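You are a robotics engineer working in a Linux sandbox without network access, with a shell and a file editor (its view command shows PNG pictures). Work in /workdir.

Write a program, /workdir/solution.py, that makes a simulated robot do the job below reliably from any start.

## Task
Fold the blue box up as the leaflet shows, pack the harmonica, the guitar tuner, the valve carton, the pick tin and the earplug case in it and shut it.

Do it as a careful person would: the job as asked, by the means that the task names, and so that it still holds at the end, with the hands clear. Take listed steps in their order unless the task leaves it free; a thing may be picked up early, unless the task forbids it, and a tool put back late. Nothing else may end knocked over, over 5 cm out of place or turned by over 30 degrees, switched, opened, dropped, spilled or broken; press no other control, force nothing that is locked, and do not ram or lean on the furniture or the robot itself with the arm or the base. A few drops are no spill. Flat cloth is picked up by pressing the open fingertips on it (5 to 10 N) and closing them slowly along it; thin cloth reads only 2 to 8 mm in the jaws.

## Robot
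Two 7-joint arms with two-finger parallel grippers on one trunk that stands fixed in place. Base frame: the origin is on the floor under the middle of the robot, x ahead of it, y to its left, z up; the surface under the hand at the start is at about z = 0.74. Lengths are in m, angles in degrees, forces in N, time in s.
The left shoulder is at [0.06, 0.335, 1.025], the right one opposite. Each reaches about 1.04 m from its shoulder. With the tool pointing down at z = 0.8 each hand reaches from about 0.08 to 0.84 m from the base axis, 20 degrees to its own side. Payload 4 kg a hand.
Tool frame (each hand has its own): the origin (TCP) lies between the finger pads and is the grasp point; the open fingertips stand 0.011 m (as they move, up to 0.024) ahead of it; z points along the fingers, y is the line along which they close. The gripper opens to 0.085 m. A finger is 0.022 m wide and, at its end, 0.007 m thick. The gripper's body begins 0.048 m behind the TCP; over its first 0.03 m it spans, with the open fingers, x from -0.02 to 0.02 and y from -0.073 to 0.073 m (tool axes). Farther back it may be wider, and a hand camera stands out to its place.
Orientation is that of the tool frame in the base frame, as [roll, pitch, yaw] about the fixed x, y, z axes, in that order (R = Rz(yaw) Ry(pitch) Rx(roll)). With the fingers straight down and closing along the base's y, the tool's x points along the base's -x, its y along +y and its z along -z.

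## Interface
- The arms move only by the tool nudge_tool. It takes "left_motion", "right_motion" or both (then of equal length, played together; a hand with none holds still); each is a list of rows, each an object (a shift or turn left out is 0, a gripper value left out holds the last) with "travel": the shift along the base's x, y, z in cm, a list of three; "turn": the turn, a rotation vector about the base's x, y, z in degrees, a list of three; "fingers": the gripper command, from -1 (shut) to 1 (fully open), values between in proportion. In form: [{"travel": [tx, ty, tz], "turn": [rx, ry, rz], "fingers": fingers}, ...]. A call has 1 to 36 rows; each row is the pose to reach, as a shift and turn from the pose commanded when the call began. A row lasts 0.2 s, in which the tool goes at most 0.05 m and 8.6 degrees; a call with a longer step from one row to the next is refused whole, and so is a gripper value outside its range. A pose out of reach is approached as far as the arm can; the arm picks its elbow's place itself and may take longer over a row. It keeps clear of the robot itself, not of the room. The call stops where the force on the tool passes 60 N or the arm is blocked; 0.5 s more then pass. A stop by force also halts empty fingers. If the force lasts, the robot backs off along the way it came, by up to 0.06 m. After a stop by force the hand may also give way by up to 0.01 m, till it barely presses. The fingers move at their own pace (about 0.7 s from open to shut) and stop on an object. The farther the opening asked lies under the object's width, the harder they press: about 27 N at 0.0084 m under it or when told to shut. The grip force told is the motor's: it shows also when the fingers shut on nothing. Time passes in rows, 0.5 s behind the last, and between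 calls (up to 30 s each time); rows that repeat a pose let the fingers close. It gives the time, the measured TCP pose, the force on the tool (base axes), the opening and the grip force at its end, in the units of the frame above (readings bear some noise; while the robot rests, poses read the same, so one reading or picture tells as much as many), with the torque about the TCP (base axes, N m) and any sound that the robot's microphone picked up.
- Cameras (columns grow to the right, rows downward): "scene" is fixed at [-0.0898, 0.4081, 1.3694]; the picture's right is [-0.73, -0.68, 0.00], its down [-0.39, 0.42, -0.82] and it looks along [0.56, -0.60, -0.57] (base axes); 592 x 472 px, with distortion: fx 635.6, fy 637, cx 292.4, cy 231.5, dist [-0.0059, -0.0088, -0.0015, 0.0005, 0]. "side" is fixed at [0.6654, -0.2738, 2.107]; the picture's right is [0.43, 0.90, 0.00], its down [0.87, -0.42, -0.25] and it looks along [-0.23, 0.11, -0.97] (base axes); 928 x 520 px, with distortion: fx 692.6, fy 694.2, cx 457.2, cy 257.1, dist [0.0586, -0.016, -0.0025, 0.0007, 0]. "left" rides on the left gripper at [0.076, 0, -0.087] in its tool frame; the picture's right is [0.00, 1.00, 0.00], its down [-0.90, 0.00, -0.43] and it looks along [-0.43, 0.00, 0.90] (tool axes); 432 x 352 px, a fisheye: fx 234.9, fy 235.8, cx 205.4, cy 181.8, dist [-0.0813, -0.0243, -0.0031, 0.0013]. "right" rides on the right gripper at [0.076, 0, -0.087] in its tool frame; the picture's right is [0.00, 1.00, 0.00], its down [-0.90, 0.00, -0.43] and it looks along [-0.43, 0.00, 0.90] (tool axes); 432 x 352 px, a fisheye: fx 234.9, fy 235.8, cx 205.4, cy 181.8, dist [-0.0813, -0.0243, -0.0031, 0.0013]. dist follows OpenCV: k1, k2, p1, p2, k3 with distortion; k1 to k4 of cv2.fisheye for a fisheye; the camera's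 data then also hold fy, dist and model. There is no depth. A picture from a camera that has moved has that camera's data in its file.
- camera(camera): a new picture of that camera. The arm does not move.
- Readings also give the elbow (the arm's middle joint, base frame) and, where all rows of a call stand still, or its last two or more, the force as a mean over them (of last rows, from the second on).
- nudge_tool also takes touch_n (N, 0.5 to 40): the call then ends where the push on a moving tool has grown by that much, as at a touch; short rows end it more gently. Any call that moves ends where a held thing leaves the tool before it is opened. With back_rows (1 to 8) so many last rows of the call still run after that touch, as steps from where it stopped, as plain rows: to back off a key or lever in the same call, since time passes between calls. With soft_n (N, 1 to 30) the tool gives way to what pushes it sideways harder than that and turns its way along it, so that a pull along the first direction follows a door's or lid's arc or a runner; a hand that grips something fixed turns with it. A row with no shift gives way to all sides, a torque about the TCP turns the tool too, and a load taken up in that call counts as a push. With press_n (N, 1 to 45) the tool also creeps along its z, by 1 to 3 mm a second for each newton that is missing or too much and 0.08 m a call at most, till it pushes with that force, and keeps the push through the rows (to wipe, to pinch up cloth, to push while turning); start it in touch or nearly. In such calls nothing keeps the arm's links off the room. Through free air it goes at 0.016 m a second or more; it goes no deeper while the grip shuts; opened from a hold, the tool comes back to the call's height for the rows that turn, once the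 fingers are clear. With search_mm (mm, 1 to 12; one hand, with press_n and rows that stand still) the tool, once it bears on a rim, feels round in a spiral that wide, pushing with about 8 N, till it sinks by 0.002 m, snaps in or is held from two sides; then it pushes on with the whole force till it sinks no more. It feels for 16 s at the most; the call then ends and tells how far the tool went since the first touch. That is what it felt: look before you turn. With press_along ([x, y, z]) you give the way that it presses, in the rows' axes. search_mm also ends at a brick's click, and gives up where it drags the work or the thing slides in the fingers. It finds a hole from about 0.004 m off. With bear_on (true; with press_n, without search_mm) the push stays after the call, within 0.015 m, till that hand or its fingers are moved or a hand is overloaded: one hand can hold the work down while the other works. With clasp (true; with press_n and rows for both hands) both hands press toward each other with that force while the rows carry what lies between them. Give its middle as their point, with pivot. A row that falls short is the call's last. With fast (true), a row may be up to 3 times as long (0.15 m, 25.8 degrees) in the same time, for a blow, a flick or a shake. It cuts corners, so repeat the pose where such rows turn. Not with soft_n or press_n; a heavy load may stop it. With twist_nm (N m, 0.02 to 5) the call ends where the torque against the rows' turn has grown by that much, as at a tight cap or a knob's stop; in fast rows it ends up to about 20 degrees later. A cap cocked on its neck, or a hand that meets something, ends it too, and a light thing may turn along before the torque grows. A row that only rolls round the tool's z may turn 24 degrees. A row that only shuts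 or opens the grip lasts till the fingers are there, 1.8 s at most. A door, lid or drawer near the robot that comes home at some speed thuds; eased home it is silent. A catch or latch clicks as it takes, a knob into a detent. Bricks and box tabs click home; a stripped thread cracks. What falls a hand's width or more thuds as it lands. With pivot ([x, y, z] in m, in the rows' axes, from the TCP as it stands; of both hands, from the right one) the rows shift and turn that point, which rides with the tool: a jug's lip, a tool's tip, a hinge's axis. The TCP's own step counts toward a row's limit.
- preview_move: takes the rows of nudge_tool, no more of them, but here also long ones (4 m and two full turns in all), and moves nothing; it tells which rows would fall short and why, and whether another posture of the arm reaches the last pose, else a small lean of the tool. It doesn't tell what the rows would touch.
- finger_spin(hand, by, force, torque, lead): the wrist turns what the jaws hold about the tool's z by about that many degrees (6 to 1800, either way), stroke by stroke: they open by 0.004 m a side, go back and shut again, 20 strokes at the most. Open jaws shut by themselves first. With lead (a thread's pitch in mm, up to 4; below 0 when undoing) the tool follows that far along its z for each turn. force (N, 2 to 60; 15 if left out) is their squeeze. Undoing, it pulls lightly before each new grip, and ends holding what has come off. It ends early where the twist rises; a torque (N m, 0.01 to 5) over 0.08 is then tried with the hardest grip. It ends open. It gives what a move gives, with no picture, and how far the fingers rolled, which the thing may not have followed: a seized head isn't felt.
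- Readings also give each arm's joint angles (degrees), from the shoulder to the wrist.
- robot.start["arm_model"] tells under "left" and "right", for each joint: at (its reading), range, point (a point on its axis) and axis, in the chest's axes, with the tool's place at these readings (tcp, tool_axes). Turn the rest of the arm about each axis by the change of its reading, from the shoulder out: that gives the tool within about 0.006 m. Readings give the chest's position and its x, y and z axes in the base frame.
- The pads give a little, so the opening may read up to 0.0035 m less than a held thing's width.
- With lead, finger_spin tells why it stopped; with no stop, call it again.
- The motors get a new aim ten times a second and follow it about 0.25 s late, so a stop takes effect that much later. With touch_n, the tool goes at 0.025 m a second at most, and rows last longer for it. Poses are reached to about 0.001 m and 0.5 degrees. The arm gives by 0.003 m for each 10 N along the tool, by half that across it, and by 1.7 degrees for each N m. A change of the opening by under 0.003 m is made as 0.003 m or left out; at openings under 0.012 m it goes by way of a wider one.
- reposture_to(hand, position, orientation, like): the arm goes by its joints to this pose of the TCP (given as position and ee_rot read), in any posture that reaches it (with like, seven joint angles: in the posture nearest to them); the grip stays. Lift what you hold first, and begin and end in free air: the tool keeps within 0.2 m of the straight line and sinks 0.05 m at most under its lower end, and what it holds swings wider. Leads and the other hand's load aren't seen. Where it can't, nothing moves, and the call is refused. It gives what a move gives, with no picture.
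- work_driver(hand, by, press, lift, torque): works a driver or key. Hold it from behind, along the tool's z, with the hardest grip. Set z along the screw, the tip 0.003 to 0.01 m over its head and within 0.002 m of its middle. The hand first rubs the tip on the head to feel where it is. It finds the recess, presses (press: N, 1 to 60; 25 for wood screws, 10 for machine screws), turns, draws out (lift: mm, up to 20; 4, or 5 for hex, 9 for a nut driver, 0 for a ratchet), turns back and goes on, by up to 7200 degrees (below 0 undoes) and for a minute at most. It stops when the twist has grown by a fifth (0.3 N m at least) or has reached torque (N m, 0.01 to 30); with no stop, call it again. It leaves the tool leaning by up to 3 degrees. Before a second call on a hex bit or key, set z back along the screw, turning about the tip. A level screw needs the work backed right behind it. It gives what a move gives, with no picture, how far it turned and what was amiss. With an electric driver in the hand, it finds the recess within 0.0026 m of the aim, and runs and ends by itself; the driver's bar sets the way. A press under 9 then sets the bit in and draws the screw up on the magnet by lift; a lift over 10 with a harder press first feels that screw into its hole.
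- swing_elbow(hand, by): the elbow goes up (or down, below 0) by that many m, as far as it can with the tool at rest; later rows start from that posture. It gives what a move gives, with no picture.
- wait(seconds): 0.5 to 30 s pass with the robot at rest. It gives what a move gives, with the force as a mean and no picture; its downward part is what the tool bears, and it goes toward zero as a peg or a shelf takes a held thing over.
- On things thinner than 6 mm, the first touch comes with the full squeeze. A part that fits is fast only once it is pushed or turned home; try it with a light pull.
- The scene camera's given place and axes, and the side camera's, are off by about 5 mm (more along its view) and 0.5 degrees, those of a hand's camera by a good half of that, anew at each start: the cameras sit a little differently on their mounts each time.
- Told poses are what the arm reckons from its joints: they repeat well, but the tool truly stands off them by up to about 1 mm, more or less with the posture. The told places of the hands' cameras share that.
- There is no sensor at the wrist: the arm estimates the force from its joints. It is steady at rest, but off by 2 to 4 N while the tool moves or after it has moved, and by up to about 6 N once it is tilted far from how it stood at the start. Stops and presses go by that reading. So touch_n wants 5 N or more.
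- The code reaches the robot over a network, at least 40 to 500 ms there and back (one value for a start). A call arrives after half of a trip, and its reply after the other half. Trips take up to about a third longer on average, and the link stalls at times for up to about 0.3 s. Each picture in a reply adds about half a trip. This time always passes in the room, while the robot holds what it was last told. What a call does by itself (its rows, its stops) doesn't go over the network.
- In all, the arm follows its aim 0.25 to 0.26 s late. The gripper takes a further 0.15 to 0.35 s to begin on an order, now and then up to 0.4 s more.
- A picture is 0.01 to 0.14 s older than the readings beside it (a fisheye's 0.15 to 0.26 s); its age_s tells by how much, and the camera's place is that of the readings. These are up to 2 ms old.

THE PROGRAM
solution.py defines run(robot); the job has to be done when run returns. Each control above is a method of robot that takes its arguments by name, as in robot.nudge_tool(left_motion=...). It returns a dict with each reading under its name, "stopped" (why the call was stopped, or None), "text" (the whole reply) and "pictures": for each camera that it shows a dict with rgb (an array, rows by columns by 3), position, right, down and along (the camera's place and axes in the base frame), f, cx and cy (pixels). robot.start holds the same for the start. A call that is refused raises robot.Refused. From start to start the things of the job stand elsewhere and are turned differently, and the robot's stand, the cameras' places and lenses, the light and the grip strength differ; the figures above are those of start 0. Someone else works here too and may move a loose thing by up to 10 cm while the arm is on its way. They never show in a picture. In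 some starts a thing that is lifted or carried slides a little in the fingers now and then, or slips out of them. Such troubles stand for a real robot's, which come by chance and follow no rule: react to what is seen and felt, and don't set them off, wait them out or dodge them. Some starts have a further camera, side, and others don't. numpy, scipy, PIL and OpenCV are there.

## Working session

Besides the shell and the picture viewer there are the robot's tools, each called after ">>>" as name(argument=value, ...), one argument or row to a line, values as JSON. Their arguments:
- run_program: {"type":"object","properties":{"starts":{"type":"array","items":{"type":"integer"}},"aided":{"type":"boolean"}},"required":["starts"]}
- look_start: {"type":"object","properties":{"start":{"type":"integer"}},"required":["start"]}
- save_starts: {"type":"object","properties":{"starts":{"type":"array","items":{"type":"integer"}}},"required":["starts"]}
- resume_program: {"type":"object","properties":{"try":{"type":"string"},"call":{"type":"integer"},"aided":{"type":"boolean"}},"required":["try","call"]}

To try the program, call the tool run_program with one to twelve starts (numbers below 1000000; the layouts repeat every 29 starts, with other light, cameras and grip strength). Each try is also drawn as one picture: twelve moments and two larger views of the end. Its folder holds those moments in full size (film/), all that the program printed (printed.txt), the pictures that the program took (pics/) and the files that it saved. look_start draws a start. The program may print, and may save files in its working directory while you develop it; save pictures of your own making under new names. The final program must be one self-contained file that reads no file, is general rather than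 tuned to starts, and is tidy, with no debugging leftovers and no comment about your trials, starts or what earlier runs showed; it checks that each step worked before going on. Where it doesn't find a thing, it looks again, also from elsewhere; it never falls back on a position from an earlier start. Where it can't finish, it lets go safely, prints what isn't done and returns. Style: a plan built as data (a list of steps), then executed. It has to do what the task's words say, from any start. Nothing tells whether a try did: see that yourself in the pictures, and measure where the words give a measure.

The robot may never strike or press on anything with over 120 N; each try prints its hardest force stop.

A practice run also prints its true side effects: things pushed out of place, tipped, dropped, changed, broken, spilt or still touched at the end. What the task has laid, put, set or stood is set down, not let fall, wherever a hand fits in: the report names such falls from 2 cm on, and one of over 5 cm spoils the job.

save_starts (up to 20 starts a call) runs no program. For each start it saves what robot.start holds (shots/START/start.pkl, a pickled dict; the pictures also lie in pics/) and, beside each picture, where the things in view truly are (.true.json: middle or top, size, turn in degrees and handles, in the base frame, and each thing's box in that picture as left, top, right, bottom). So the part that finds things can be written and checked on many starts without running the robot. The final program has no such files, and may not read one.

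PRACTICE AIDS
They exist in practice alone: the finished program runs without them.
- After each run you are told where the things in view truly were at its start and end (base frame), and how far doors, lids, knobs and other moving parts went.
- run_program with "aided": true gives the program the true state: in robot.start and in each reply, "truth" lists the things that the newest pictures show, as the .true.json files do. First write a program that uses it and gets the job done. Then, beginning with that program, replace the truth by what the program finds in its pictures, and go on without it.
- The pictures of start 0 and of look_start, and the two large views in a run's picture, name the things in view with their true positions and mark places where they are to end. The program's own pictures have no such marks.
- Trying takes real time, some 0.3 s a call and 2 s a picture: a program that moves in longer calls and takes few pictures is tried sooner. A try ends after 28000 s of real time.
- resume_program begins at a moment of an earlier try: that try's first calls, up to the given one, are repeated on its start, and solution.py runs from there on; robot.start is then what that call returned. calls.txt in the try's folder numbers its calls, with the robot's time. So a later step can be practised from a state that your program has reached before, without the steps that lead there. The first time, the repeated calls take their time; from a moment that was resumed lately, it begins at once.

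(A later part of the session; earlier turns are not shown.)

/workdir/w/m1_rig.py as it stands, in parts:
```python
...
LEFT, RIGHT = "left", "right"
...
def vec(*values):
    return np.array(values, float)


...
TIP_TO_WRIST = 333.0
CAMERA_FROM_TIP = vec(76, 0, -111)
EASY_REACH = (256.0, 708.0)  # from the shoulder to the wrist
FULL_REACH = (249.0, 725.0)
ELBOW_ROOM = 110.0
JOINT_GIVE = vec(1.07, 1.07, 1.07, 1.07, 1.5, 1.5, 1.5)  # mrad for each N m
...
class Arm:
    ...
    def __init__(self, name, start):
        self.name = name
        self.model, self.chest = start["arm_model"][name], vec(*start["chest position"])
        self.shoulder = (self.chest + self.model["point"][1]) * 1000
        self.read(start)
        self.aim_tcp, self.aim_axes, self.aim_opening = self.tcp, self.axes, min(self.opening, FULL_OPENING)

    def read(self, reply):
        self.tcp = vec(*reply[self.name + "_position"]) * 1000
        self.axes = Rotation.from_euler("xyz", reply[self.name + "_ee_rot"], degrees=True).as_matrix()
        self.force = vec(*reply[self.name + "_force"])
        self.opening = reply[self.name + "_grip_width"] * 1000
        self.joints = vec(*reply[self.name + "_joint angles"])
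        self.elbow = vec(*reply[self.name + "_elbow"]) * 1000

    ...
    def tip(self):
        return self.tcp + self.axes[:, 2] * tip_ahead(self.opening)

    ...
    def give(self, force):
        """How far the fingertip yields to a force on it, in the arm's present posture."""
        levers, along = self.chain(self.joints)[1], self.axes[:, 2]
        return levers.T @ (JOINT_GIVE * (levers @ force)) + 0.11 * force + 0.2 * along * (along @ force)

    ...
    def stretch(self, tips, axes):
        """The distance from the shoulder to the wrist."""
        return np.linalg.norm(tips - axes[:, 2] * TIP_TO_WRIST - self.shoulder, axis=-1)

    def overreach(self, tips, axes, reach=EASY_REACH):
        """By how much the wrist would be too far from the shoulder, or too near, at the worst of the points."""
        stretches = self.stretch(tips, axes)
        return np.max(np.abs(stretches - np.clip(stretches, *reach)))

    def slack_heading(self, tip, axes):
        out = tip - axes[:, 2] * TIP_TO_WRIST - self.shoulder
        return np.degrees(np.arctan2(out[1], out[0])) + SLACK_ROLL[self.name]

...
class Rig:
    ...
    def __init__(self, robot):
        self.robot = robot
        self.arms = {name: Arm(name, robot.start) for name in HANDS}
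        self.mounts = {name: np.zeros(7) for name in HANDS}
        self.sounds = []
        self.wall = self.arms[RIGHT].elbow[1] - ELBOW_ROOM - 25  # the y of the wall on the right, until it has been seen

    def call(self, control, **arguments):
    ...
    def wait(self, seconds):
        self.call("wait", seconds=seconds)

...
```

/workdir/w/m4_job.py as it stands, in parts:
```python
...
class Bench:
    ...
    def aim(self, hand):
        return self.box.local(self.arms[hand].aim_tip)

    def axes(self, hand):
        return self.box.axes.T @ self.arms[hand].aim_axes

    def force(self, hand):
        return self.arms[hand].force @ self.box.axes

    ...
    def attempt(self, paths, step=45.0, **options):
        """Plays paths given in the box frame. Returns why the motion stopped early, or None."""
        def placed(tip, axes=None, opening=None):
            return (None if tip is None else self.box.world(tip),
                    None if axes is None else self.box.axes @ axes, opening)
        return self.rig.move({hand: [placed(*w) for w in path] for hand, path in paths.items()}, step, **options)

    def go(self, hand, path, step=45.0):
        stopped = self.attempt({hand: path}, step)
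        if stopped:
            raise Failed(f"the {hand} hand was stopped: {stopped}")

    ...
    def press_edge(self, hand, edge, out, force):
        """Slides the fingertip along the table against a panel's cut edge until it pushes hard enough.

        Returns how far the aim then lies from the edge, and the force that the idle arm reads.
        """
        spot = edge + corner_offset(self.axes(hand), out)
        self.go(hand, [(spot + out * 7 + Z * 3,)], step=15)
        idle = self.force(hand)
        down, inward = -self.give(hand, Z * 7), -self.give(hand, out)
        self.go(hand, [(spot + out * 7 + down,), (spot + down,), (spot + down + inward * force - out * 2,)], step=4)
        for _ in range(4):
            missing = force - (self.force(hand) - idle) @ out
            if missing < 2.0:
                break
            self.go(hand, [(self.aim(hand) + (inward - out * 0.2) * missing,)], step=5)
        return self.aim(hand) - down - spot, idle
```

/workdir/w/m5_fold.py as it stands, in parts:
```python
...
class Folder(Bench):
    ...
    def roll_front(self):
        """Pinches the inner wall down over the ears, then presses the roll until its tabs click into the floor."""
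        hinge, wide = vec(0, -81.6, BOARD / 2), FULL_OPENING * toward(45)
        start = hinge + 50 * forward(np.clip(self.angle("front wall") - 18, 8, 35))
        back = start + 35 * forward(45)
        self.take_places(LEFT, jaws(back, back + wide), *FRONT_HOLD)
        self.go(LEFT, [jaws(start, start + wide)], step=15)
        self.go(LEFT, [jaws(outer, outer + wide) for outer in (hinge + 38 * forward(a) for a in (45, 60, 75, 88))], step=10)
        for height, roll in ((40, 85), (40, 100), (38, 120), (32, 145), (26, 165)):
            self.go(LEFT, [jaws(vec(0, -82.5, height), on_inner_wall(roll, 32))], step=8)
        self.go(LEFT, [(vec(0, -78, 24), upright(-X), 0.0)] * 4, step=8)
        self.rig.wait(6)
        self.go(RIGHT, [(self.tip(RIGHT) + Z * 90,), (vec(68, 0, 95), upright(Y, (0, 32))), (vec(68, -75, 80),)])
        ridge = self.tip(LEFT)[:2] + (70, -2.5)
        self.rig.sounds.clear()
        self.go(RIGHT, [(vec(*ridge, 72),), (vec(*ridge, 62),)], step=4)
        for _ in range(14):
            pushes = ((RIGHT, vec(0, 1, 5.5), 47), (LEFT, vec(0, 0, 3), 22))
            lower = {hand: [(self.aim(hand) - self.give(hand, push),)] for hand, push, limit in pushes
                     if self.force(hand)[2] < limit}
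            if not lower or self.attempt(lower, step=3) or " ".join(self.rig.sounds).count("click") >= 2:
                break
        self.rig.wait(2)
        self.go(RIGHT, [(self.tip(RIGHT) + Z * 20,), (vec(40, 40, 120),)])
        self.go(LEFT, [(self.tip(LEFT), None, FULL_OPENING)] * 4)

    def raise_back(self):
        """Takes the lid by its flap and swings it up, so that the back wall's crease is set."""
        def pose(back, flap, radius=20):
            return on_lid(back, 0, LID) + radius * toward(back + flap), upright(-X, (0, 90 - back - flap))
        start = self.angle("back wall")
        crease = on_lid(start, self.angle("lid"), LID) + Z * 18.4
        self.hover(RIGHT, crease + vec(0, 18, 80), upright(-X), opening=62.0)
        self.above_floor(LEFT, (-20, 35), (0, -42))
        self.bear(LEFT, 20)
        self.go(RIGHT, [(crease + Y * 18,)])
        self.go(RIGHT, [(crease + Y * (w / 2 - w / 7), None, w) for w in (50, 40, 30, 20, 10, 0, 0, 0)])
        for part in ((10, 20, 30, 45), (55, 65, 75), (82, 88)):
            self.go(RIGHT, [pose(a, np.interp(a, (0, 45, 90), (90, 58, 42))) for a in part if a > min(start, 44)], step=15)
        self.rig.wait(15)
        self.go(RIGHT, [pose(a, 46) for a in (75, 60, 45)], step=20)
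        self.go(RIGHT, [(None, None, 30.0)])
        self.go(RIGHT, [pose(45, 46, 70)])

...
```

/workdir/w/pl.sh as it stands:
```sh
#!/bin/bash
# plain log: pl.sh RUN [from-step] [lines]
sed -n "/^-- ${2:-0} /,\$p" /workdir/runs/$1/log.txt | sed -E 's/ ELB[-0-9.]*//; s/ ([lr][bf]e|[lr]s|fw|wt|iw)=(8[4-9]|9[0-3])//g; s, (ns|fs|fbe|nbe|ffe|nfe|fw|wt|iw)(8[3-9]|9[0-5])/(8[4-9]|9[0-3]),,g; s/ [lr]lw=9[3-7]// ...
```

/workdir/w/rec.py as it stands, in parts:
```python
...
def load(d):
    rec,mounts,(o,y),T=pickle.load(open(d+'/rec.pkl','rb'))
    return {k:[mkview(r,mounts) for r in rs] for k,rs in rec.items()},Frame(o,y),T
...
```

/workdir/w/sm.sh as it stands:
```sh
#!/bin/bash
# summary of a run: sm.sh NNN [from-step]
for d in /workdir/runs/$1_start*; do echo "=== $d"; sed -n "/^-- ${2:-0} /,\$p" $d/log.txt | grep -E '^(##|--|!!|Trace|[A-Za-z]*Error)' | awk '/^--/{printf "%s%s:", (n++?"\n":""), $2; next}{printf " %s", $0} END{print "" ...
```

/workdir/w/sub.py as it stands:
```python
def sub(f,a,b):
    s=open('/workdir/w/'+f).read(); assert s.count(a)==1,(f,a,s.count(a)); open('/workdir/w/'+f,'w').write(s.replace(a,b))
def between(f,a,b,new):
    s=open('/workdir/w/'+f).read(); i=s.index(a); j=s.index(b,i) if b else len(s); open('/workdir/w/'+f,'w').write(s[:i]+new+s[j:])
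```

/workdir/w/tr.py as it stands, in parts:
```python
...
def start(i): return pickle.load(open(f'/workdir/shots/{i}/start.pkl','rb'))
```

```bash
cd /workdir/w; grep -m1 'meet the other' ../runs/056_start14/log.txt; python3 - <<'E'
import pickle
E
sed -n '/^-- 15 /,/^-- 16 /p' ../runs/056_start6/log.txt | sed -E 's/ ([lr][bf]e|[lr]s)=(8[4-9]|9[0-3])//g; s/ +/ /g' | cut -c1-170
```

```text
48  L[155.1 -18.  117.6] F[-1 -4  0] box[1.  0.5]-0  left hand out of reach, approached as far as the arm can: row 24 (row 24: the arm would meet the other arm; sh
-- 15 roll the inner wall in and lock it
250 R[ 0. 30. 13.] F[-1 -2 3] box[-1.2 1.3]-0 fw=42 iw=90
251 L[ -0.1 -120.3 78.2] F[ 0 0 -4] w84.8 box[-1.2 1.3]-0 fw=42 iw=90 wt=9
252 R[ 0.1 29.6 2.4] F[-3 -2 38] box[-1.2 1.3]-0 fw=42 iw=90 wt=9
253 L[ -0. -96.5 53.3] F[ 2 1 -1] w84.8 box[-1.2 1.3]-0 fw=42 iw=90 wt=9
254 L[ -0.3 -53.9 69.9] F[ 2 -5 -2] w85.2 box[-1.2 1.3]-0 fw=84 iw=90 wt=9
255 L[ 0. -64.7 52.3] F[ 2 -1 -2] w44.5 box[-1.2 1.3]-0 fw=87 iw=90 wt=9
256 L[ 0.2 -64.1 47.5] F[ 2 -6 -2] w41.6 box[-1.2 1.3]-0 fw=86 iw=94 wt=9
257 L[ -0.9 -65.6 41.3] F[ 2 -3 2] w34.8 box[-1.2 1.3]-0 fw=88 iw=110 wt=10
258 L[ 0.3 -68.9 32.6] F[ 2 -1 2] w28.3 box[-1.2 1.3]-0 fw=90 iw=128 wt=12
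259 L[ -0.1 -71.8 29.5] F[3 0 7] w20.8 box[-1.2 1.3]-0 fw=90 iw=131 wt=23
260 L[ -0.1 -75.1 27.5] F[5 2 7] w13.3 box[-1.2 1.3]-0 fw=90 iw=127 wt=43
261 box[-1.2 1.3]-0 fw=90 iw=121 wt=58
262 R[ 68.7 -75.5 80.5] F[-1 -1 2] box[-1.3 0.3]-0 fw=90 iw=120 wt=59
263 R[ 70.2 -81.2 63.6] F[ 1 -1 3] box[-2.3 -0.6]-0 fw=90 iw=120 wt=59
264 L[ -1.4 -79.2 25.5] F[ 3 -1 6] w9.2 R[ 70.4 -81.5 61.2] F[-1 -2 4] box[-2.3 -0.6]-0 fw=90 iw=120 wt=59
265 L[ -1.5 -79.2 25.4] F[ 2 -1 11] w9.2 R[ 70.6 -81.7 61. ] F[-2 -1 8] box[-2.3 -0.6]-0 fw=90 iw=120 wt=59
266 L[ -1.4 -79.3 25.4] F[ 3 -2 15] w9.2 R[ 70.6 -81.8 60.9] F[-3 0 15] box[-2.3 -0.6]-0 fw=90 iw=120 wt=60
267 L[ -1.5 -79.5 25.3] F[ 2 -3 18] w9.2 R[ 70.6 -82.4 60.9] F[-2 1 19] box[-2.3 -0.6]-0/tilt1 fw=90 iw=120 wt=60
268 L[ -1.6 -79.6 25.2] F[ 2 -4 20] w9.2 R[ 70.6 -82.8 60.8] F[-2 2 26] box[-2.3 -0.6]-0/tilt1 fw=90 iw=119 wt=60
269 L[ -1.6 -79.6 25.1] F[ 3 -5 25] w9.2 R[ 70.7 -82.8 60.8] F[-3 2 30] box[-2.3 -0.6]-0/tilt1 fw=90 iw=119 wt=61
270 R[ 70.7 -83. 60.6] F[-2 4 37] box[-2.3 -0.6]-0/tilt1 fw=90 iw=118 wt=61
271 R[ 70.7 -83. 60.5] F[-4 4 41] box[-2.3 -0.6]-0/tilt1 fw=90 iw=118 wt=62
272 R[ 70.8 -83.3 60.4] F[-2 5 47] box[-2.3 -0.6]-0/tilt1 fw=90 iw=116 wt=63
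273 box[-2.3 -0.6]-0/tilt1 fw=90 iw=110 wt=70
274 R[ 41.1 40.4 121. ] F[-2 -3 1] box[-2.4 -1.6]-0 fw=90 iw=110 wt=71
275 L[ -1.5 -79.5 23.9] F[ 3 -1 0] w85.2 box[-2.8 -9.6]-0 fw=56 iw=83 wt=34
276 L[ 10.3 -210.2 199.5] F[ 2 0 -1] box[-3.7 -8.6]-0 fw=52 iw=83 wt=34
277 R[ 10. 70. 220.5] F[ 1 -1 -1] box[-3.7 -8.6]-0 fw=52 iw=83 wt=34
278 box[-3.7 -8.6]-0 fw=52 iw=83 wt=34
280 box[-3.7 -8.6]-0 fw=52 iw=83 wt=34
## box(469,-143,183) err(0.5,0.9,0.0) out 0.09 0.13 ns89/88 fs88/88 fbe87/86 nbe88/88 ffe86/86 nfe87/87 iw99/83 fw54/52
roll the inner wall in and lock it: the front wall stands at 54 degrees
282 R[-0.5 30.5 13.8] F[-2 -1 1] box[-0.9 -1.3]0 fw=52 iw=83
283 L[ -0.1 -117.9 84.7] F[ 4 1 -3] w85.2 box[-0.9 -1.3]0 fw=52 iw=83 wt=34
284 R[ 0.2 29.4 2.5] F[-4 -1 36] box[-0.9 -1.3]0 fw=52 iw=83 wt=34
285 L[ 0.3 -92.6 59.8] F[ 3 -1 -3] w85.2 box[-0.9 -1.3]0 fw=52 iw=83 wt=34
286 L[ 0.7 -53.4 69.4] F[ 4 -5 -5] w85.2 box[-0.9 -1.3]0 fw=88 iw=82 wt=34
287 L[ 0.6 -64.4 51.7] F[ 3 -2 -1] w44.9 box[-0.9 -1.3]0 fw=89 iw=82 wt=34
288 L[ 0.8 -64.2 47.5] F[ 5 -4 -2] w41.2 box[-0.9 -1.3]0 fw=90 iw=82 wt=34
289 L[ 0.3 -65.4 41.8] F[ 2 -3 2] w36.4 box[-0.9 -1.3]0 fw=90 iw=82 wt=35
290 L[ -0.8 -70.2 33.9] F[ 2 -5 4] w27.2 box[-0.9 -1.3]0 fw=90 iw=100 wt=42
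291 L[ -0.6 -75.6 29.1] F[ 2 -6 6] w17.9 box[-0.9 -1.3]0 fw=90 iw=115 wt=47
292 L[ -0.1 -79.1 24.5] F[ 1 -3 3] w9.2 box[-0.9 -0.3]0 fw=90 iw=122 wt=58
293 box[ 0.1 -0.4]0 fw=90 iw=121 wt=59
294 R[ 68.2 -75. 80.2] F[-1 0 0] box[-0.9 -0.3]0 fw=90 iw=120 wt=59
295 R[ 70.4 -81. 63.9] F[1 0 4] box[-1.9 -0.3]0 fw=90 iw=120 wt=59
296 L[ -1.3 -79. 24.3] F[-1 -3 4] w9.2 R[ 70.6 -80.9 61. ] F[ 0 -1 4] box[-1.9 -0.3]0 fw=90 iw=120 wt=60
297 L[ -1.3 -79. 24.3] F[ 0 -3 6] w9.2 R[ 70.7 -81.2 60.9] F[0 0 9] box[-1.9 -0.3]0 fw=90 iw=120 wt=60
298 L[ -1.2 -79.2 24.2] F[ 0 -4 10] w9.2 R[ 70.7 -81.4 60.6] F[ 0 2 16] box[-1.9 -0.3]0 fw=90 iw=120 wt=60
299 L[ -1.2 -79.2 24.2] F[ 0 -4 12] w9.2 R[ 70.8 -81.7 60.4] F[-1 1 20] box[-1.9 -0.3]0/tilt1 fw=90 iw=119 wt=60
300 L[ -1.2 -79.5 24. ] F[-1 -3 15] w9.2 R[ 70.8 -82.1 60.3] F[ 0 3 26] box[-1.9 -0.3]0/tilt1 fw=90 iw=119 wt=61
301 L[ -1.2 -79.5 24. ] F[ 0 -4 19] w9.2 R[ 70.9 -82.2 60.2] F[-1 3 30] box[-1.9 -0.3]0/tilt1 fw=90 iw=118 wt=61
302 L[ -1.2 -79.7 23.7] F[-1 -5 22] w9.2 R[ 70.6 -82.4 60. ] F[-1 5 37] box[-0.9 -1.3]0/tilt1 fw=90 iw=116 wt=64
303 L[ -1.1 -79.8 22.2] F[-2 -4 22] w9.6 R[ 71.1 -82.1 58.9] F[-3 5 38] box[-0.9 -1.3]0/tilt1 fw=90 iw=104 wt=77
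304 R[ 71.1 -82.2 58.5] F[-3 6 43] box[-0.9 -1.3]0/tilt1 fw=90 iw=100 wt=80 heard: click, click
305 box[-0.9 -1.3]-1/tilt1 fw=90 iw=96 wt=84
306 R[ 39.7 40.6 120.8] F[-1 -3 0] box[ 0.1 -0.4]0 fw=90 iw=95 wt=85
307 L[ 0.4 -78. 21. ] F[3 0 0] w85.2 box[-0.9 -0.3]0 fw=90 iw=96 wt=83
308 L[ 10.6 -209.3 200.1] F[ 2 -2 -2] box[-0.9 -0.3]0 fw=90 iw=96 wt=83
309 R[ 9.5 70.9 221.3] F[-1 -2 -1] box[-0.9 -0.3]0 fw=90 iw=96 wt=83
310 box[-0.9 -0.3]0 fw=90 iw=96 wt=83
312 box[-0.9 -0.3]0 fw=90 iw=96 wt=83
## box(469,-142,183) err(1.0,-1.6,0.1) out 0.16 0.06 ns90/89 fs90/89 fbe87/86 nbe88/88 ffe86/90 nfe87/90 iw90/96 fw90/90 wt90/83
== 15: call 313 t=698 wall=1003 fw=90 iw=96 wt=83
-- 16 make room for the far wing
```

```bash
cd /workdir/w; ./pl.sh 056_start6 25 36; grep -h -i 'heard' ../runs/056_*/log.txt | sed -E 's/.*(heard.*)/\1/' | sort | uniq -c
```

```text
-- 25 pack the earplug case
508 R[10.1 271.7 250.4] F[0 -2 0] box[-1.4 -0.2]0 iw=96 lf=46 wt=83
509 L[-16.7 -162.8 287.9] F[2 -4 -1] box[-1.4 -0.2]0 iw=96 lf=46 wt=83
510 box[-1.4 -0.2]0 iw=96 lf=46 wt=83
## see300 0.82 [-1 2]
512 L[-199.2 -184.9 137.6] F[4 -2 0] w85.2 box[-1.4 -0.2]0 iw=96 lf=46 wt=83
513 box[-1.4 -0.2]0 iw=96 lf=46 wt=83
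## see120 0.88 [-1 0]
515 L[-228. -188.9 63.5] F[2 -2 -1] w85.2 box[-1.4 -0.2]0 iw=96 lf=46 wt=83
516 box[-1.4 -0.2]0 iw=96 lf=46 wt=83
## see120 0.66 [-1 1]
518 L[-227.8 -188.9 31.2] F[3 -3 0] w62.4 box[-1.4 -0.2]0 iw=96 lf=46 wt=83
519 L[-228.5 -188.7 4. ] F[3 -1 1] w62.4 box[-1.4 -0.2]0 iw=96 lf=46 wt=83
520 L[-228.7 -188.8 1.3] F[3 -1 1] w48.0 box[-1.4 -0.2]0 iw=96 lf=46 wt=83
521 L[-228.3 -189. 9.1] F[4 -2 -2] w48.0 box[-1.4 -0.2]0 iw=96 lf=46 wt=83
522 L[-154.4 -105.3 73.8] F[2 -2 -1] w38.7 box[-1.4 -0.2]0 iw=96 lf=46 wt=83 stopped in row 11 (left hand): the held thing left the tool; the commanded pose is now the measured one
!! Failed: the left hand was stopped: stopped in row 11 (left hand): the held thing left the tool; the commanded pose is now the measured one
523 L[10.3 -210. 200.4] F[2 2 -2] box[-1.4 -0.2]0 iw=96 lf=46 wt=83
524 R[9.8 70.2 264.9] F[0 0 0] box[-1.4 -0.2]0 iw=96 lf=46 wt=83
525 box[-1.4 -0.2]0 iw=96 lf=46 wt=83
527 box[-1.4 -0.2]0 iw=96 lf=46 wt=83
## box(475,-74,184) err(1.1,0.3,-0.1) out 0.14 0.06 iw90/96 wt90/83 fwg96/96 nw97/97 flap47/46 bw36/38 lid2/0
pack the earplug case: it is not seen in its place
529 R[11.1 270.4 249.6] F[1 -2 0] box[-1.1 -0.3]0 iw=96 lf=46 wt=83
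530 L[-16.1 -163.4 288.6] F[4 -2 -2] box[-1.1 -0.3]0 bw=38 iw=96 lf=46 wt=83
531 box[-1.1 -0.3]0 bw=38 iw=96 lf=46 wt=83
## see300 0.84 [0 0]
533 L[-148.6 -129.4 138. ] F[0 -1 0] w84.8 box[-1.1 -0.3]0 iw=96 lf=46 wt=83
534 box[-1.1 -0.3]0 iw=96 lf=46 wt=83
## see120 0.86 [0 1]
536 L[-179.5 -129.8 64. ] F[2 -3 1] w84.8 box[-1.1 -0.3]0 iw=96 lf=46 wt=83
537 box[-1.1 -0.3]0 iw=96 lf=46 wt=83
## see120 0.77 [-2 1]
539 L[-178.6 -130. 31.3] F[3 -2 1] w62.0 box[-1.1 -0.3]0 iw=96 lf=46 wt=83
540 L[-178.5 -130.2 4.1] F[3 -2 1] w62.0 box[-1.1 -0.3]0 iw=96 lf=46 wt=83
541 L[-178.5 -130.3 1.4] F[3 -2 1] w48.0 box[-1.1 -0.3]0 iw=96 lf=46 wt=83
      6 heard: click, click
```

```bash
cd /workdir/w; grep -n -E 'SWING|ROOM' ../runs/056_start14/log.txt ../runs/056_start26/log.txt | cut -c1-150; grep -c SWING ../runs/056_*/log.txt; grep -ho 'ROOM[0-9-]*' ../runs/056_*/log.txt | sort | uniq -c | sort -k2 | head -20 | tr '\n' ' '; ls -d ../runs/*start14 ../runs/*start43 ../runs/*start26 ../runs/*start55 2>/dev/null; python3 - <<'E'
import pickle,numpy as np
np.set_printoptions(precision=0,suppress=True,linewidth=200)
for r in ('056_start14','056_start26','056_start20'):
    L=pickle.load(open(f'/workdir/runs/{r}/log.pkl','rb'))
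    n=0
    for name,kw,o,aims in L:
        if 'left_motion' in kw and o['left_position'][2]<0.9 and n<1:
            n+=1; print(r,np.array(o['left_position'])*1000,np.array(o['left_elbow'])*1000,np.array(o['left_joint angles']),'R',np.array(o['right_position'])*1000,np.array(o['right_elbow'])*1000,np.array(o['right_joint angles']))
E
```

```text
../runs/056_start14/log.txt:4:3  box[ 398. -215.]-155 SWING  right hand out of reach, approached as far as the arm can: row 1
../runs/056_start14/log.txt:9:10  R[ -9.3  67.1 217.3] F[-1 -1 -1] box[ 0.8 -1.1]0 ROOM103 
../runs/056_start14/log.txt:10:11  box[ 0.8 -1.1]0 SWING ROOM104  right hand out of reach, approached as far as the arm can: row 1
../runs/056_start14/log.txt:11:12  R[ -9.6  70.  219.4] F[-2  0  2] box[ 0.8 -1.1]0 ROOM63 
../runs/056_start14/log.txt:13:15  box[ 0.8 -1.1]0 SWING ROOM63  right hand out of reach, approached as far as the arm can: row 1
../runs/056_start14/log.txt:14:16  R[ -8.6  81.7 219.9] F[-1  0  1] box[ 0.8 -1.1]0 ROOM48 
../runs/056_start14/log.txt:15:17  box[ 0.8 -1.1]0 SWING ROOM66  right hand out of reach, approached as far as the arm can: row 1
../runs/056_start14/log.txt:16:18  R[ -6.3 104.8 219.3] F[-2 -2  0] box[ 0.8 -1.1]0 ROOM67 
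../runs/056_start14/log.txt:17:19  box[ 0.8 -1.1]0 SWING ROOM91  right hand out of reach, approached as far as the arm can: row 1
../runs/056_start14/log.txt:18:20  R[ -5.3 128.7 219.3] F[-3 -1  1] box[ 0.8 -1.1]0 ROOM90 
../runs/056_start14/log.txt:19:21  box[ 0.8 -1.1]0 SWING  right hand out of reach, approached as far as the arm can: row 1
../runs/056_start10/log.txt:2
../runs/056_start14/log.txt:6
../runs/056_start20/log.txt:14
../runs/056_start23/log.txt:5
../runs/056_start24/log.txt:1
../runs/056_start26/log.txt:0
../runs/056_start27/log.txt:5
../runs/056_start6/log.txt:4
      1 ROOM100       2 ROOM101       4 ROOM102       2 ROOM103       5 ROOM104       7 ROOM105       2 ROOM107      10 ROOM108       7 ROOM109       3 ROOM110       1 ROOM27       2 ROOM34       1 ROOM36       2 ROOM38       1 ROOM41       1 ROOM42       2 ROOM44       2 ROOM45       2 ROOM46       1 ROOM48 ../runs/045_start43
../runs/048_start14
../runs/056_start14
../runs/056_start26
056_start14 [ 354. -118.  893.] [ 271.  151. 1342.] [ 42.  41. -27.  80.  20.  63.  -6.] R [ 502. -466. 1014.] [ 221. -355. 1413.] [-7. 22. 15. 85. -6. 74. 48.]
056_start26 [ 359. -193.  894.] [ 287.   99. 1293.] [ 47.  51. -31.  62.  25.  73.   6.] R [ 411. -566. 1014.] [ 141. -444. 1422.] [-52.  20. -25.  91.   9.  72.  35.]
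056_start20 [366. -15. 893.] [ 269.  228. 1376.] [ 28.  34. -32.  96.  21.  56.  19.] R [ 384. -393. 1015.] [  99. -340. 1444.] [ -7.   5.   4. 107.  -0.  68.  16.]
```

View /workdir/runs/056_start26/film.png

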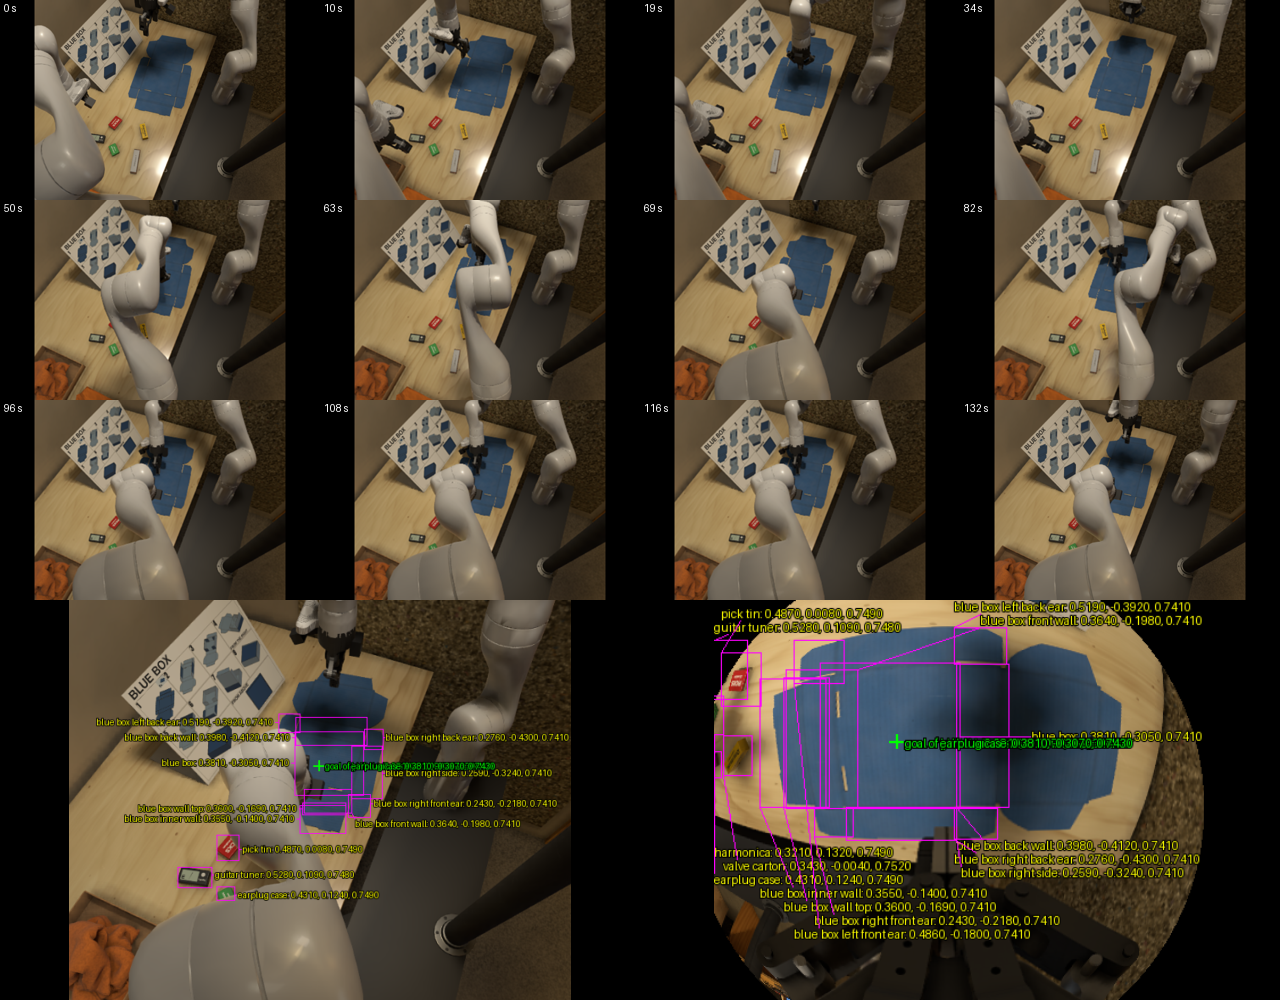

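```bash
cd /workdir/w; for s in 6 10 20 23 24 27; do echo -n "$s: "; awk '/^--/{st=$2} match($0,/ROOM-?[0-9]+/){v=substr($0,RSTART+4,RLENGTH-4)+0; if(!(st in m)||v<m[st])m[st]=v} END{for(k in m)printf "%s:%d ",k,m[k]; print ""}' ../runs/056_start$s/log.txt; done; for s in 10 20 24; do ./sm.sh 056 0 150 | sed -n "/start$s\$/,/^27:/p" | grep -E 'box.*box|^15|^27'; done; sed -n '/^-- 1 /,/^## /p' ../runs/056_start27/log.txt | cut -c1-120
```

```text
6: 0:69 
10: 
20: 0:91 19:104 
23: 0:36 
24: 0:110 
27: 0:27 
15: box(534,-152,180) err(1.7,-0.3,0.4) 0.14 0.05 iw90/94
27: box(513,-74,184) err(0.2,0.6,-0.4) 0.12 0.05 iw90/98 wt90/83 fwg96/96 nw98/96 flap88/86 bw90/88 lid96/93
15: box(417,-112,177) err(1.8,0.7,0.2) 0.11 0.05 iw90/94
27: box(359,-150,196) err(1.0,0.8,-0.3) 0.11 0.05 iw90/97 wt90/83 fwg95/95 nw96/94 flap88/86 bw89/88 lid96/92
15: box(478,-291,183) err(2.2,-1.1,0.2) 0.12 0.05 ffe82/90
27: box(462,-227,181) err(0.7,-0.1,0.2) 0.13 0.05 iw90/94 fwg95/94 nw95/93 flap88/86 bw89/88 lid96/93
-- 1 fold up the near side
79  R[-25.6  34.2  14. ] F[ 1  1 -1] box[0.1 1.6]0 
80  L[168.7  -0.2   8.3] F[0 1 1] box[0.1 1.6]0 
81  R[-25.6  34.5   3.5] F[ 0  2 32] box[0.1 1.6]0 
82  L[168.5  -0.5   4. ] F[ 0 -1  1] box[0.1 1.6]0 
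83  L[165.3  -2.4  -3.3] F[20  1  1] box[0.1 1.6]0 
84  L[138.8  -0.8  29.1] F[0 0 0] box[-2.8  2.2]0 
85  L[156.6  -1.3  29.8] F[-1  0  2] box[-2.8  2.2]0 
86  L[167.8  -0.4   3.5] F[1 0 1] box[-2.8  2.2]0 
87  L[165.2  -2.4  -3. ] F[22 -2  1] box[-2.8  2.2]0 
88  L[139.4  -0.5  29. ] F[-1  0  1] box[-2.8  2.2]0 
89  L[157.4  -1.   28.6] F[-1  1  0] box[-2.8  2.2]0 
90  L[168.2  -0.5   2.7] F[-1  0 -1] box[-2.8  2.2]0 
91  L[165.3  -1.6  -3.3] F[22 -1  2] box[-2.8  2.2]0 
92  L[140.2  -0.4  28.4] F[-1 -1  0] box[-2.8  2.2]0 
93  L[158.6  -1.4  28.5] F[-1  0  2] box[-2.8  2.2]0 
94  L[168.9   0.    3.4] F[-1  0  1] box[-2.8  2.2]0 
95  L[165.1  -2.4  -3.9] F[20 -2  3] box[-2.8  2.2]0 
96  L[140.3  -0.6  28.7] F[0 0 0] box[-2.8  2.2]0 
97  L[159.5  -1.5  28.7] F[-1  0  0] box[-2.8  2.2]0 
98  L[168.6  -0.2   3.5] F[-1  0  0] box[-2.8  2.2]0 
99  L[165.3  -1.8  -3.9] F[14 -1  1] box[-2.8  2.2]0 
100  L[130.9  -0.6  37.1] F[-1  0  0] box[-2.8  2.2]0 
101  L[70.8  0.2 18.6] F[0 1 0] box[-2.8  2.2]0 
102  box[-2.8  2.2]0 
103  L[128.5  -0.5  63.3] F[ 0 -1  0] box[-2.8  2.2]0 
104  L[  10.6 -210.7  200.1] F[ 0  1 -1] box[-2.8  2.2]0 
105  R[ 10.   68.8 220.1] F[ 1  0 -1] box[-3.   1.3]0 
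106  box[-3.   1.3]0 
108  box[-3.   1.3]0 
## box(393,-109,192) err(0.5,-1.4,-0.1) out 0.06 0.07 ns-0/0
```

```bash
cd /workdir/w; sed -n '/^-- 1 /,/^-- 2 /p' ../runs/056_start27/log.txt | sed -n '33,60p' | cut -c1-120; for s in 6 10 20 23 24; do echo $s; sed -n '/^-- 1 /,/^-- 2 /p' ../runs/056_start$s/log.txt | sed -n '5,7p' | cut -c1-120; done; python3 - <<'E'
import json,glob,numpy as np
for k in range(29):
    f=glob.glob(f'/workdir/shots/{k}/pics/*scene.true.json')+glob.glob(f'/workdir/shots/{k}/*.true.json')
    for g in glob.glob(f'/workdir/shots/{k}/**/*.true.json',recursive=True):
        t=json.load(open(g)); t=t if isinstance(t,list) else t.get('things',t)
        b=[x for x in t if x['name']=='blue box']
        if b:
            b=b[0]; c=np.array(b['centre'])*1000; y=np.radians(b['yaw']); print(k,c[:2].round(),round(b['yaw']%360),'edge x',round(c[0]+149.6*np.cos(y)),end=' | '); break
E
```

```text
110  R[-25.   33.9  14.6] F[ 1 -1 -1] box[-0.7  1.2]0 
111  L[168.    0.1   9.3] F[ 0 -1  1] box[-0.7  1.2]0 
112  R[-25.4  34.2   3.7] F[ 0  1 32] box[-0.7  1.2]0 
113  L[168.5  -0.3   3.9] F[1 0 1] box[-0.7  1.2]0 
114  L[167.7  -1.2  -1.6] F[22  0  2] box[-0.7  1.2]0 
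115  L[140.2  -0.8  28.3] F[-1  0  0] box[-3.7  1.8]-1 
116  L[159.2  -1.2  27.5] F[-1  1  0] box[-3.7  1.8]-1 
117  L[168.4   0.1   3.6] F[-1  0  1] box[-3.7  1.8]-1 
118  L[155.9  -0.5  -0.6] F[10  0  8] box[-3.7  1.8]-1 
119  L[155.8  -0.5  -0.5] F[16  0  8] box[-3.7  1.8]-1 
120  L[146.2  -1.5  29.5] F[14 -4  4] box[-4.8  1. ]-1 rs=34
121  L[164.9  -1.9  29.6] F[0 1 0] box[-4.8  1. ]-1 rs=11
122  L[168.2  -0.4   2.9] F[ 0 -1  0] box[-4.8  1. ]-1 rs=11
123  L[167.7  -1.2  -3.3] F[17  0  3] box[-4.8  1. ]-1 rs=11
124  L[135.3  -0.5  36.4] F[5 1 0] box[-5.8  1.2]-1 rs=52
125  L[73.6  1.1 26.2] F[ 5 -1 12] box[-4.8  1. ]-1 rbe=-8 rfe=-8 rs=140
126  box[-4.8  1. ]-1 rbe=-22 rfe=-22 rs=144
127  L[127.9  -0.   64. ] F[ 0 -1  1] box[-4.8  1. ]-1 rbe=-10 rfe=-10 rs=86
128  L[  10.9 -210.3  199.8] F[0 1 0] box[-4.8  1. ]-1 rbe=-10 rs=86
129  R[  9.4  68.7 220.6] F[ 1 -1 -2] box[-4.8  1. ]-1 rbe=-10 rfe=-10 rs=86
130  box[-4.8  1. ]-1 rbe=-10 rfe=-10 rs=86
132  box[-4.8  1. ]-1 rbe=-10 rfe=-10 rs=86
## box(398,-108,191) err(0.6,-1.5,0.0) out 0.08 0.08 ns86/86
== 1: call 133 t=260 wall=363 rbe=-10 rfe=-10 rs=86
-- 2 make room for the far side
6
72  L[168.7   0.    3.6] F[ 3 -1  1] box[-1.7  1.7]0 
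73  L[158.5  -1.3  -2.6] F[15 -1  1] box[-1.7  1.7]0 
74  L[158.2  -1.6  -2.5] F[17 -1  1] box[-1.8  0.7]0 
10
42  L[168.4  -0.6   3.9] F[ 0 -2  2] box[-1.1  1.2]-1 
43  L[159.6  -1.3   0.1] F[14 -2  7] box[-1.1  1.2]-1 
44  L[149.7  -1.6  30.5] F[12 -3  4] box[-1.1  1.2]-1 rs=35
20
59  L[168.3  -0.2   3. ] F[0 0 1] box[-1.4 -0.2]0 
60  L[159.5  -0.8  -0.1] F[14  1  8] box[-1.4 -0.2]0 
61  L[150.1  -1.6  29.4] F[11 -2  2] box[-1.4 -0.2]0 rs=34
23
80  L[168.2   0.1   3.2] F[2 0 1] box[1.6 1.4]-0 
81  L[161.1  -0.5  -0.4] F[19  0  8] box[0.6 1.3]-0 
82  L[150.1  -2.   30.3] F[13 -1  4] box[-0.3  0.2]-0 rs=35
24
42  L[168.2  -0.3   5.6] F[ 0 -1 -1] box[-0.9  1.5]1 
43  L[158.8  -1.5   1.2] F[15  1  5] box[-0.9  1.5]1 
44  L[137.3  -4.7  33.2] F[0 0 0] box[-1.9  1.2]-0 rs=8
0 [ 476. -194.] 161 edge x 335 | 1 [ 434. -176.] 184 edge x 285 | 2 [ 366. -240.] 181 edge x 216 | 3 [ 610. -157.] 175 edge x 461 | 4 [ 447. -155.] 160 edge x 306 | 5 [ 450. -140.] 160 edge x 309 | 6 [417. -85.] 183 edge x 268 | 7 [ 510. -109.] 179 edge x 360 | 8 [446. -95.] 169 edge x 299 | 9 [ 423. -178.] 154 edge x 289 | 10 [567. -96.] 180 edge x 417 | 11 [ 478. -213.] 188 edge x 330 | 12 [ 462. -189.] 168 edge x 316 | 13 [ 442. -162.] 171 edge x 294 | 14 [ 398. -215.] 205 edge x 262 | 15 [ 429. -157.] 193 edge x 283 | 16 [ 452. -141.] 175 edge x 303 | 17 [ 524. -175.] 172 edge x 376 | 18 [ 597. -159.] 186 edge x 448 | 19 [ 561. -227.] 177 edge x 412 | 20 [ 378. -122.] 184 edge x 229 | 21 [ 458. -254.] 163 edge x 315 | 22 [ 453. -257.] 175 edge x 304 | 23 [ 452. -159.] 175 edge x 303 | 24 [ 558. -347.] 166 edge x 413 | 25 [ 556. -241.] 195 edge x 411 | 26 [ 381. -305.] 189 edge x 233 | 27 [ 391. -111.] 192 edge x 245 | 28 [481. -95.] 182 edge x 331 | 
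```

```bash
cd /workdir/w; python3 - <<'E'
import pickle,numpy as np,glob,sys
np.set_printoptions(precision=0,suppress=True,linewidth=200)
import dev
for s in (6,10,23,27,14,20,24,26):
    L=pickle.load(open(f'/workdir/runs/056_start{s}/log.pkl','rb'))
    st=pickle.load(open(f'/workdir/shots/{s}/start.pkl','rb'))
    ys=np.array([o['right_elbow'][1]*1000 for n,kw,o,a in L])
    print(s,'start elbow',round(st['right_elbow'][1]*1000),'min survey',ys[:45].min().round(),'min later',ys[45:].min().round() if len(ys)>45 else '', 'hardest',[l for l in open(f'/workdir/runs/056_start{s}/printed.txt')][-1][:60].strip())
E
sed -n '/^-- 0 /,/^-- 1 /p' ../runs/056_start27/log.txt | cut -c1-100 | head -50
```

```text
6 start elbow -258 min survey -390.0 min later -372.0 hardest done t=1341 wall=1859
10 start elbow -323 min survey -389.0 min later -327.0 hardest done t=1126 wall=1537
23 start elbow -250 min survey -389.0 min later -364.0 hardest done t=1275 wall=1696
27 start elbow -228 min survey -390.0 min later -363.0 hardest done t=1279 wall=1816
14 start elbow -353 min survey -440.0 min later -335.0 hardest NOT DONE 1 fold up the near side ['the near side stands at -
20 start elbow -300 min survey -391.0 min later -500.0 hardest done t=1236 wall=1643
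24 start elbow -486 min survey -511.0 min later -592.0 hardest done t=1174 wall=1732
26 start elbow -517 min survey -522.0 min later  hardest NOT DONE 1 fold up the near side ['the near side stands at -
-- 0 find the blank
1  box[ 391. -111.]-168 
2  box[ 391. -111.]-168 
3  box[ 391. -111.]-168 SWING ROOM45  right hand out of reach, approached as far as the arm can: row
4  R[ 490.  -237.9  269.9] F[-1  0 -1] box[ 391. -111.]-168 ROOM42 
5  R[ 500.1 -245.4  288.7] F[ 1  1 -1] box[ 391. -111.]-168 ROOM41 
6  box[ 391. -111.]-168 
8  R[-73.1 148.6 282.5] F[ 0 -1 -1] box[2.1 4. ]0 ROOM45 
9  R[-66.7 132.2 269.7] F[0 1 0] box[2.1 4. ]0 ROOM53 
10  R[-59.9 116.2 256.7] F[0 0 0] box[2.1 4. ]0 ROOM61 
11  R[-52.1  99.  243.8] F[ 0 -1 -1] box[2.1 4. ]0 ROOM69 
12  R[-46.   83.1 231.4] F[ 0  1 -2] box[2.1 4. ]0 ROOM79 
13  R[-38.5  66.6 218.2] F[ 0  1 -1] box[2.1 4. ]0 ROOM88 
14  R[-31.   49.9 206.3] F[ 1  0 -1] box[2.1 4. ]0 ROOM97 
15  R[-24.1  33.3 193. ] F[ 0  0 -1] box[2.1 4. ]0 ROOM108 
16  R[  0.  -24.4 149.2] F[-1  0  0] box[2.1 4. ]0 
17  box[2.1 4. ]0 
19  R[ -2.9   3.3 169.8] F[ 0  0 -2] box[2.1 4. ]0 
20  R[ -4.3   8.4 174.2] F[ 1  0 -1] box[2.1 4. ]0 ROOM103 
21  R[ -4.8  14.5 177.9] F[ 0 -1 -1] box[2.1 4. ]0 ROOM94 
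22  R[ -5.5  20.2 182.9] F[1 0 0] box[2.1 4. ]0 ROOM85 
23  R[ -5.9  25.1 186.5] F[-1  0 -2] box[2.1 4. ]0 ROOM77 
24  R[ -6.   31.1 190.3] F[-1 -1 -2] box[2.1 4. ]0 ROOM69 
25  R[ -7.2  36.7 195. ] F[ 1 -1 -2] box[2.1 4. ]0 ROOM61 
26  R[ -8.   41.7 198.2] F[ 0 -1 -1] box[2.1 4. ]0 ROOM54 
27  R[ -8.3  47.6 202.7] F[1 0 0] box[2.1 4. ]0 ROOM46 
28  box[2.1 4. ]0 SWING ROOM46  right hand out of reach, approached as far as the arm can: row 1
29  R[ -8.9  53.1 206.9] F[ 0  0 -1] box[2.1 4. ]0 ROOM38 
30  box[2.1 4. ]0 SWING ROOM38  right hand out of reach, approached as far as the arm can: row 1
31  R[-10.   58.4 211.4] F[-1  0 -1] box[2.1 4. ]0 ROOM34 
32  box[2.1 4. ]0 SWING ROOM34  right hand out of reach, approached as far as the arm can: row 1
33  R[ -9.4  63.9 214.7] F[-1  0 -1] box[2.1 4. ]0 ROOM27 
34  box[2.1 4. ]0 SWING ROOM68  right hand out of reach, approached as far as the arm can: row 1
35  R[-10.8  69.  218.8] F[-1  1 -1] box[2.1 4. ]0 ROOM65 
36  R[-10.1  69.7 218.6] F[-1  1 -1] box[2.1 4. ]0 ROOM65 
37  box[2.1 4. ]0 
39  R[ -9.5  81.  218.6] F[ 0  0 -2] box[2.1 4. ]0 ROOM63 
40  R[ -8.3 104.3 218.9] F[-1 -1 -1] box[2.1 4. ]0 ROOM59 
41  R[ -6.5 127.7 218.4] F[ 0  0 -1] box[2.1 4. ]0 ROOM57 
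42  R[ -4.3 150.7 219.3] F[ 0 -1 -1] box[2.1 4. ]0 ROOM54 
43  R[ -3.3 174.7 218.7] F[ 0 -1 -1] box[2.1 4. ]0 ROOM53 
44  R[ -1.1 197.9 219.1] F[ 0 -1 -1] box[2.1 4. ]0 ROOM51 
45  R[ -0.3 209.3 219.2] F[-1  0 -2] box[2.1 4. ]0 ROOM50 
46  box[2.1 4. ]0 
48  R[  0.2 196.7 219. ] F[ 0  0 -1] box[2.1 4. ]0 ROOM57 
49  R[  2.1 173.7 219.1] F[ 0  0 -1] box[2.1 4. ]0 ROOM63 
50  R[  3.9 150.6 219.1] F[ 2  0 -1] box[2.1 4. ]0 ROOM69 
51  R[  5.8 127.5 219.1] F[ 0 -1 -2] box[2.1 4. ]0 ROOM74 
52  R[  6.7 104.2 219.4] F[ 0  0 -1] box[2.1 4. ]0 ROOM81 
53  R[  8.7  80.8 219.5] F[ 0  2 -1] box[2.1 4. ]0 ROOM88 
```

```bash
cd /workdir/w; cat sub.py; python3 - <<'E'
from sub import *
sub('m1_rig.py','''EASY_REACH = (256.0, 708.0)  # from the shoulder to the wrist
FULL_REACH = (249.0, 725.0)
''','''# The wrist's least and greatest distance from its shoulder, and its least distance from the other upper arm.
EASY_REACH = (256.0, 708.0, 190.0)
FULL_REACH = (249.0, 725.0, 165.0)
''')
sub('m1_rig.py','''        self.read(start)
        self.aim_tcp''','''        self.other_upper_arm = self.shoulder * (1, -1, 1) + X * 110
        self.read(start)
        self.aim_tcp''')
between('m1_rig.py','    def overreach(','    def slack_heading','''    def overreach(self, tips, axes, reach=EASY_REACH):
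        """By how much the wrist would be out of its bounds, at the worst of the points."""
        stretches = self.stretch(tips, axes)
        gaps = np.linalg.norm((tips - axes[:, 2] * TIP_TO_WRIST - self.other_upper_arm)[..., :2], axis=-1)
        return np.max(np.abs(stretches - np.clip(stretches, *reach[:2])) + np.maximum(reach[2] - gaps, 0))

''')
sub('m1_rig.py','''        self.wall = self.arms[RIGHT].elbow[1] - ELBOW_ROOM - 25  # the y of the wall on the right, until it has been seen
''','''        right = self.arms[RIGHT]
        self.wall = min(right.elbow[1] - 25, right.shoulder[1] - 90) - ELBOW_ROOM  # its y, a safe guess until it is seen
''')
sub('m4_job.py','''        self.go(hand, [(spot + out * 7 + Z * 3,)], step=15)
        idle = self.force(hand)
        down, inward = -self.give(hand, Z * 7), -self.give(hand, out)
        self.go(hand, [(spot + out * 7 + down,), (spot + down,), (spot + down + inward * force - out * 2,)], step=4)
''','''        self.go(hand, [(spot + out * 7 + Z * 3,)], step=15)
        idle = self.force(hand)
        down, inward = -self.give(hand, Z * 7), -self.give(hand, out)
        approach = [spot + out * 2.5 + Z * 1.5] * 2 + [spot + out * 1.5 + down] * 2
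        self.go(hand, [(point,) for point in approach + [spot + down + inward * force - out * 2]], step=4)
''')
sub('m4_job.py','''        """Slides the fingertip along the table against a panel's cut edge until it pushes hard enough.
''','''        """Sets the fingertip on the table right by a panel's cut edge and pushes against that edge hard enough.
''')
between('m5_fold.py','        self.rig.sounds.clear()\n','        self.go(RIGHT, [(self.tip(RIGHT) + Z * 20,), (vec(40','''        self.go(RIGHT, [(vec(*ridge, 72),), (vec(*ridge, 62),)], step=4)
        self.press_roll()
''')
sub('m5_fold.py','''    def raise_back(self):''','''    def press_roll(self):
        """Keeps both hands pressing the roll down until its tabs have clicked, and a while longer to flatten its top."""
        pushes, patience = ((RIGHT, vec(0, 1, 5.5), 46), (LEFT, vec(0, 0, 3), 22)), 10
        self.rig.sounds.clear()
        for _ in range(36):
            lower = {hand: [(self.aim(hand) - self.give(hand, push),)] for hand, push, limit in pushes
                     if self.force(hand)[2] < limit}
            if "click" in " ".join(self.rig.sounds):
                patience = min(patience, 4)
            if not lower:
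                self.rig.wait(2)
                patience -= 1
            if not patience or lower and self.attempt(lower, step=3):
                break

    def raise_back(self):''')
E
python3 -c "import dev"; sed -n '/def roll_front/,/def press_roll/p' m5_fold.py | tail -9
cat > ../solution.py <<'E'
import sys; sys.path.insert(0,'/workdir/w')
import full
def hook(s,j,log):
    for a in j.arms.values(): a.other_upper_arm=a.shoulder*(1,-1,1)+(110,0,0)
def run(robot): full.run(robot,stop=15,hook=hook)
E
grep -n '== 14' ../runs/056_start6/log.txt
```

```text
def sub(f,a,b):
    s=open('/workdir/w/'+f).read(); assert s.count(a)==1,(f,a,s.count(a)); open('/workdir/w/'+f,'w').write(s.replace(a,b))
def between(f,a,b,new):
    s=open('/workdir/w/'+f).read(); i=s.index(a); j=s.index(b,i) if b else len(s); open('/workdir/w/'+f,'w').write(s[:i]+new+s[j:])
        self.rig.wait(6)
        self.go(RIGHT, [(self.tip(RIGHT) + Z * 90,), (vec(68, 0, 95), upright(Y, (0, 32))), (vec(68, -75, 80),)])
        ridge = self.tip(LEFT)[:2] + (70, -2.5)
        self.go(RIGHT, [(vec(*ridge, 72),), (vec(*ridge, 62),)], step=4)
        self.press_roll()
        self.go(RIGHT, [(self.tip(RIGHT) + Z * 20,), (vec(40, 40, 120),)])
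        self.go(LEFT, [(self.tip(LEFT), None, FULL_OPENING)] * 4)

    def press_roll(self):
255:== 14: call 249 t=584 wall=834 fw=42 iw=90 lbe=87 lfe=86 rbe=88 rfe=87 rs=88 wt=9
```

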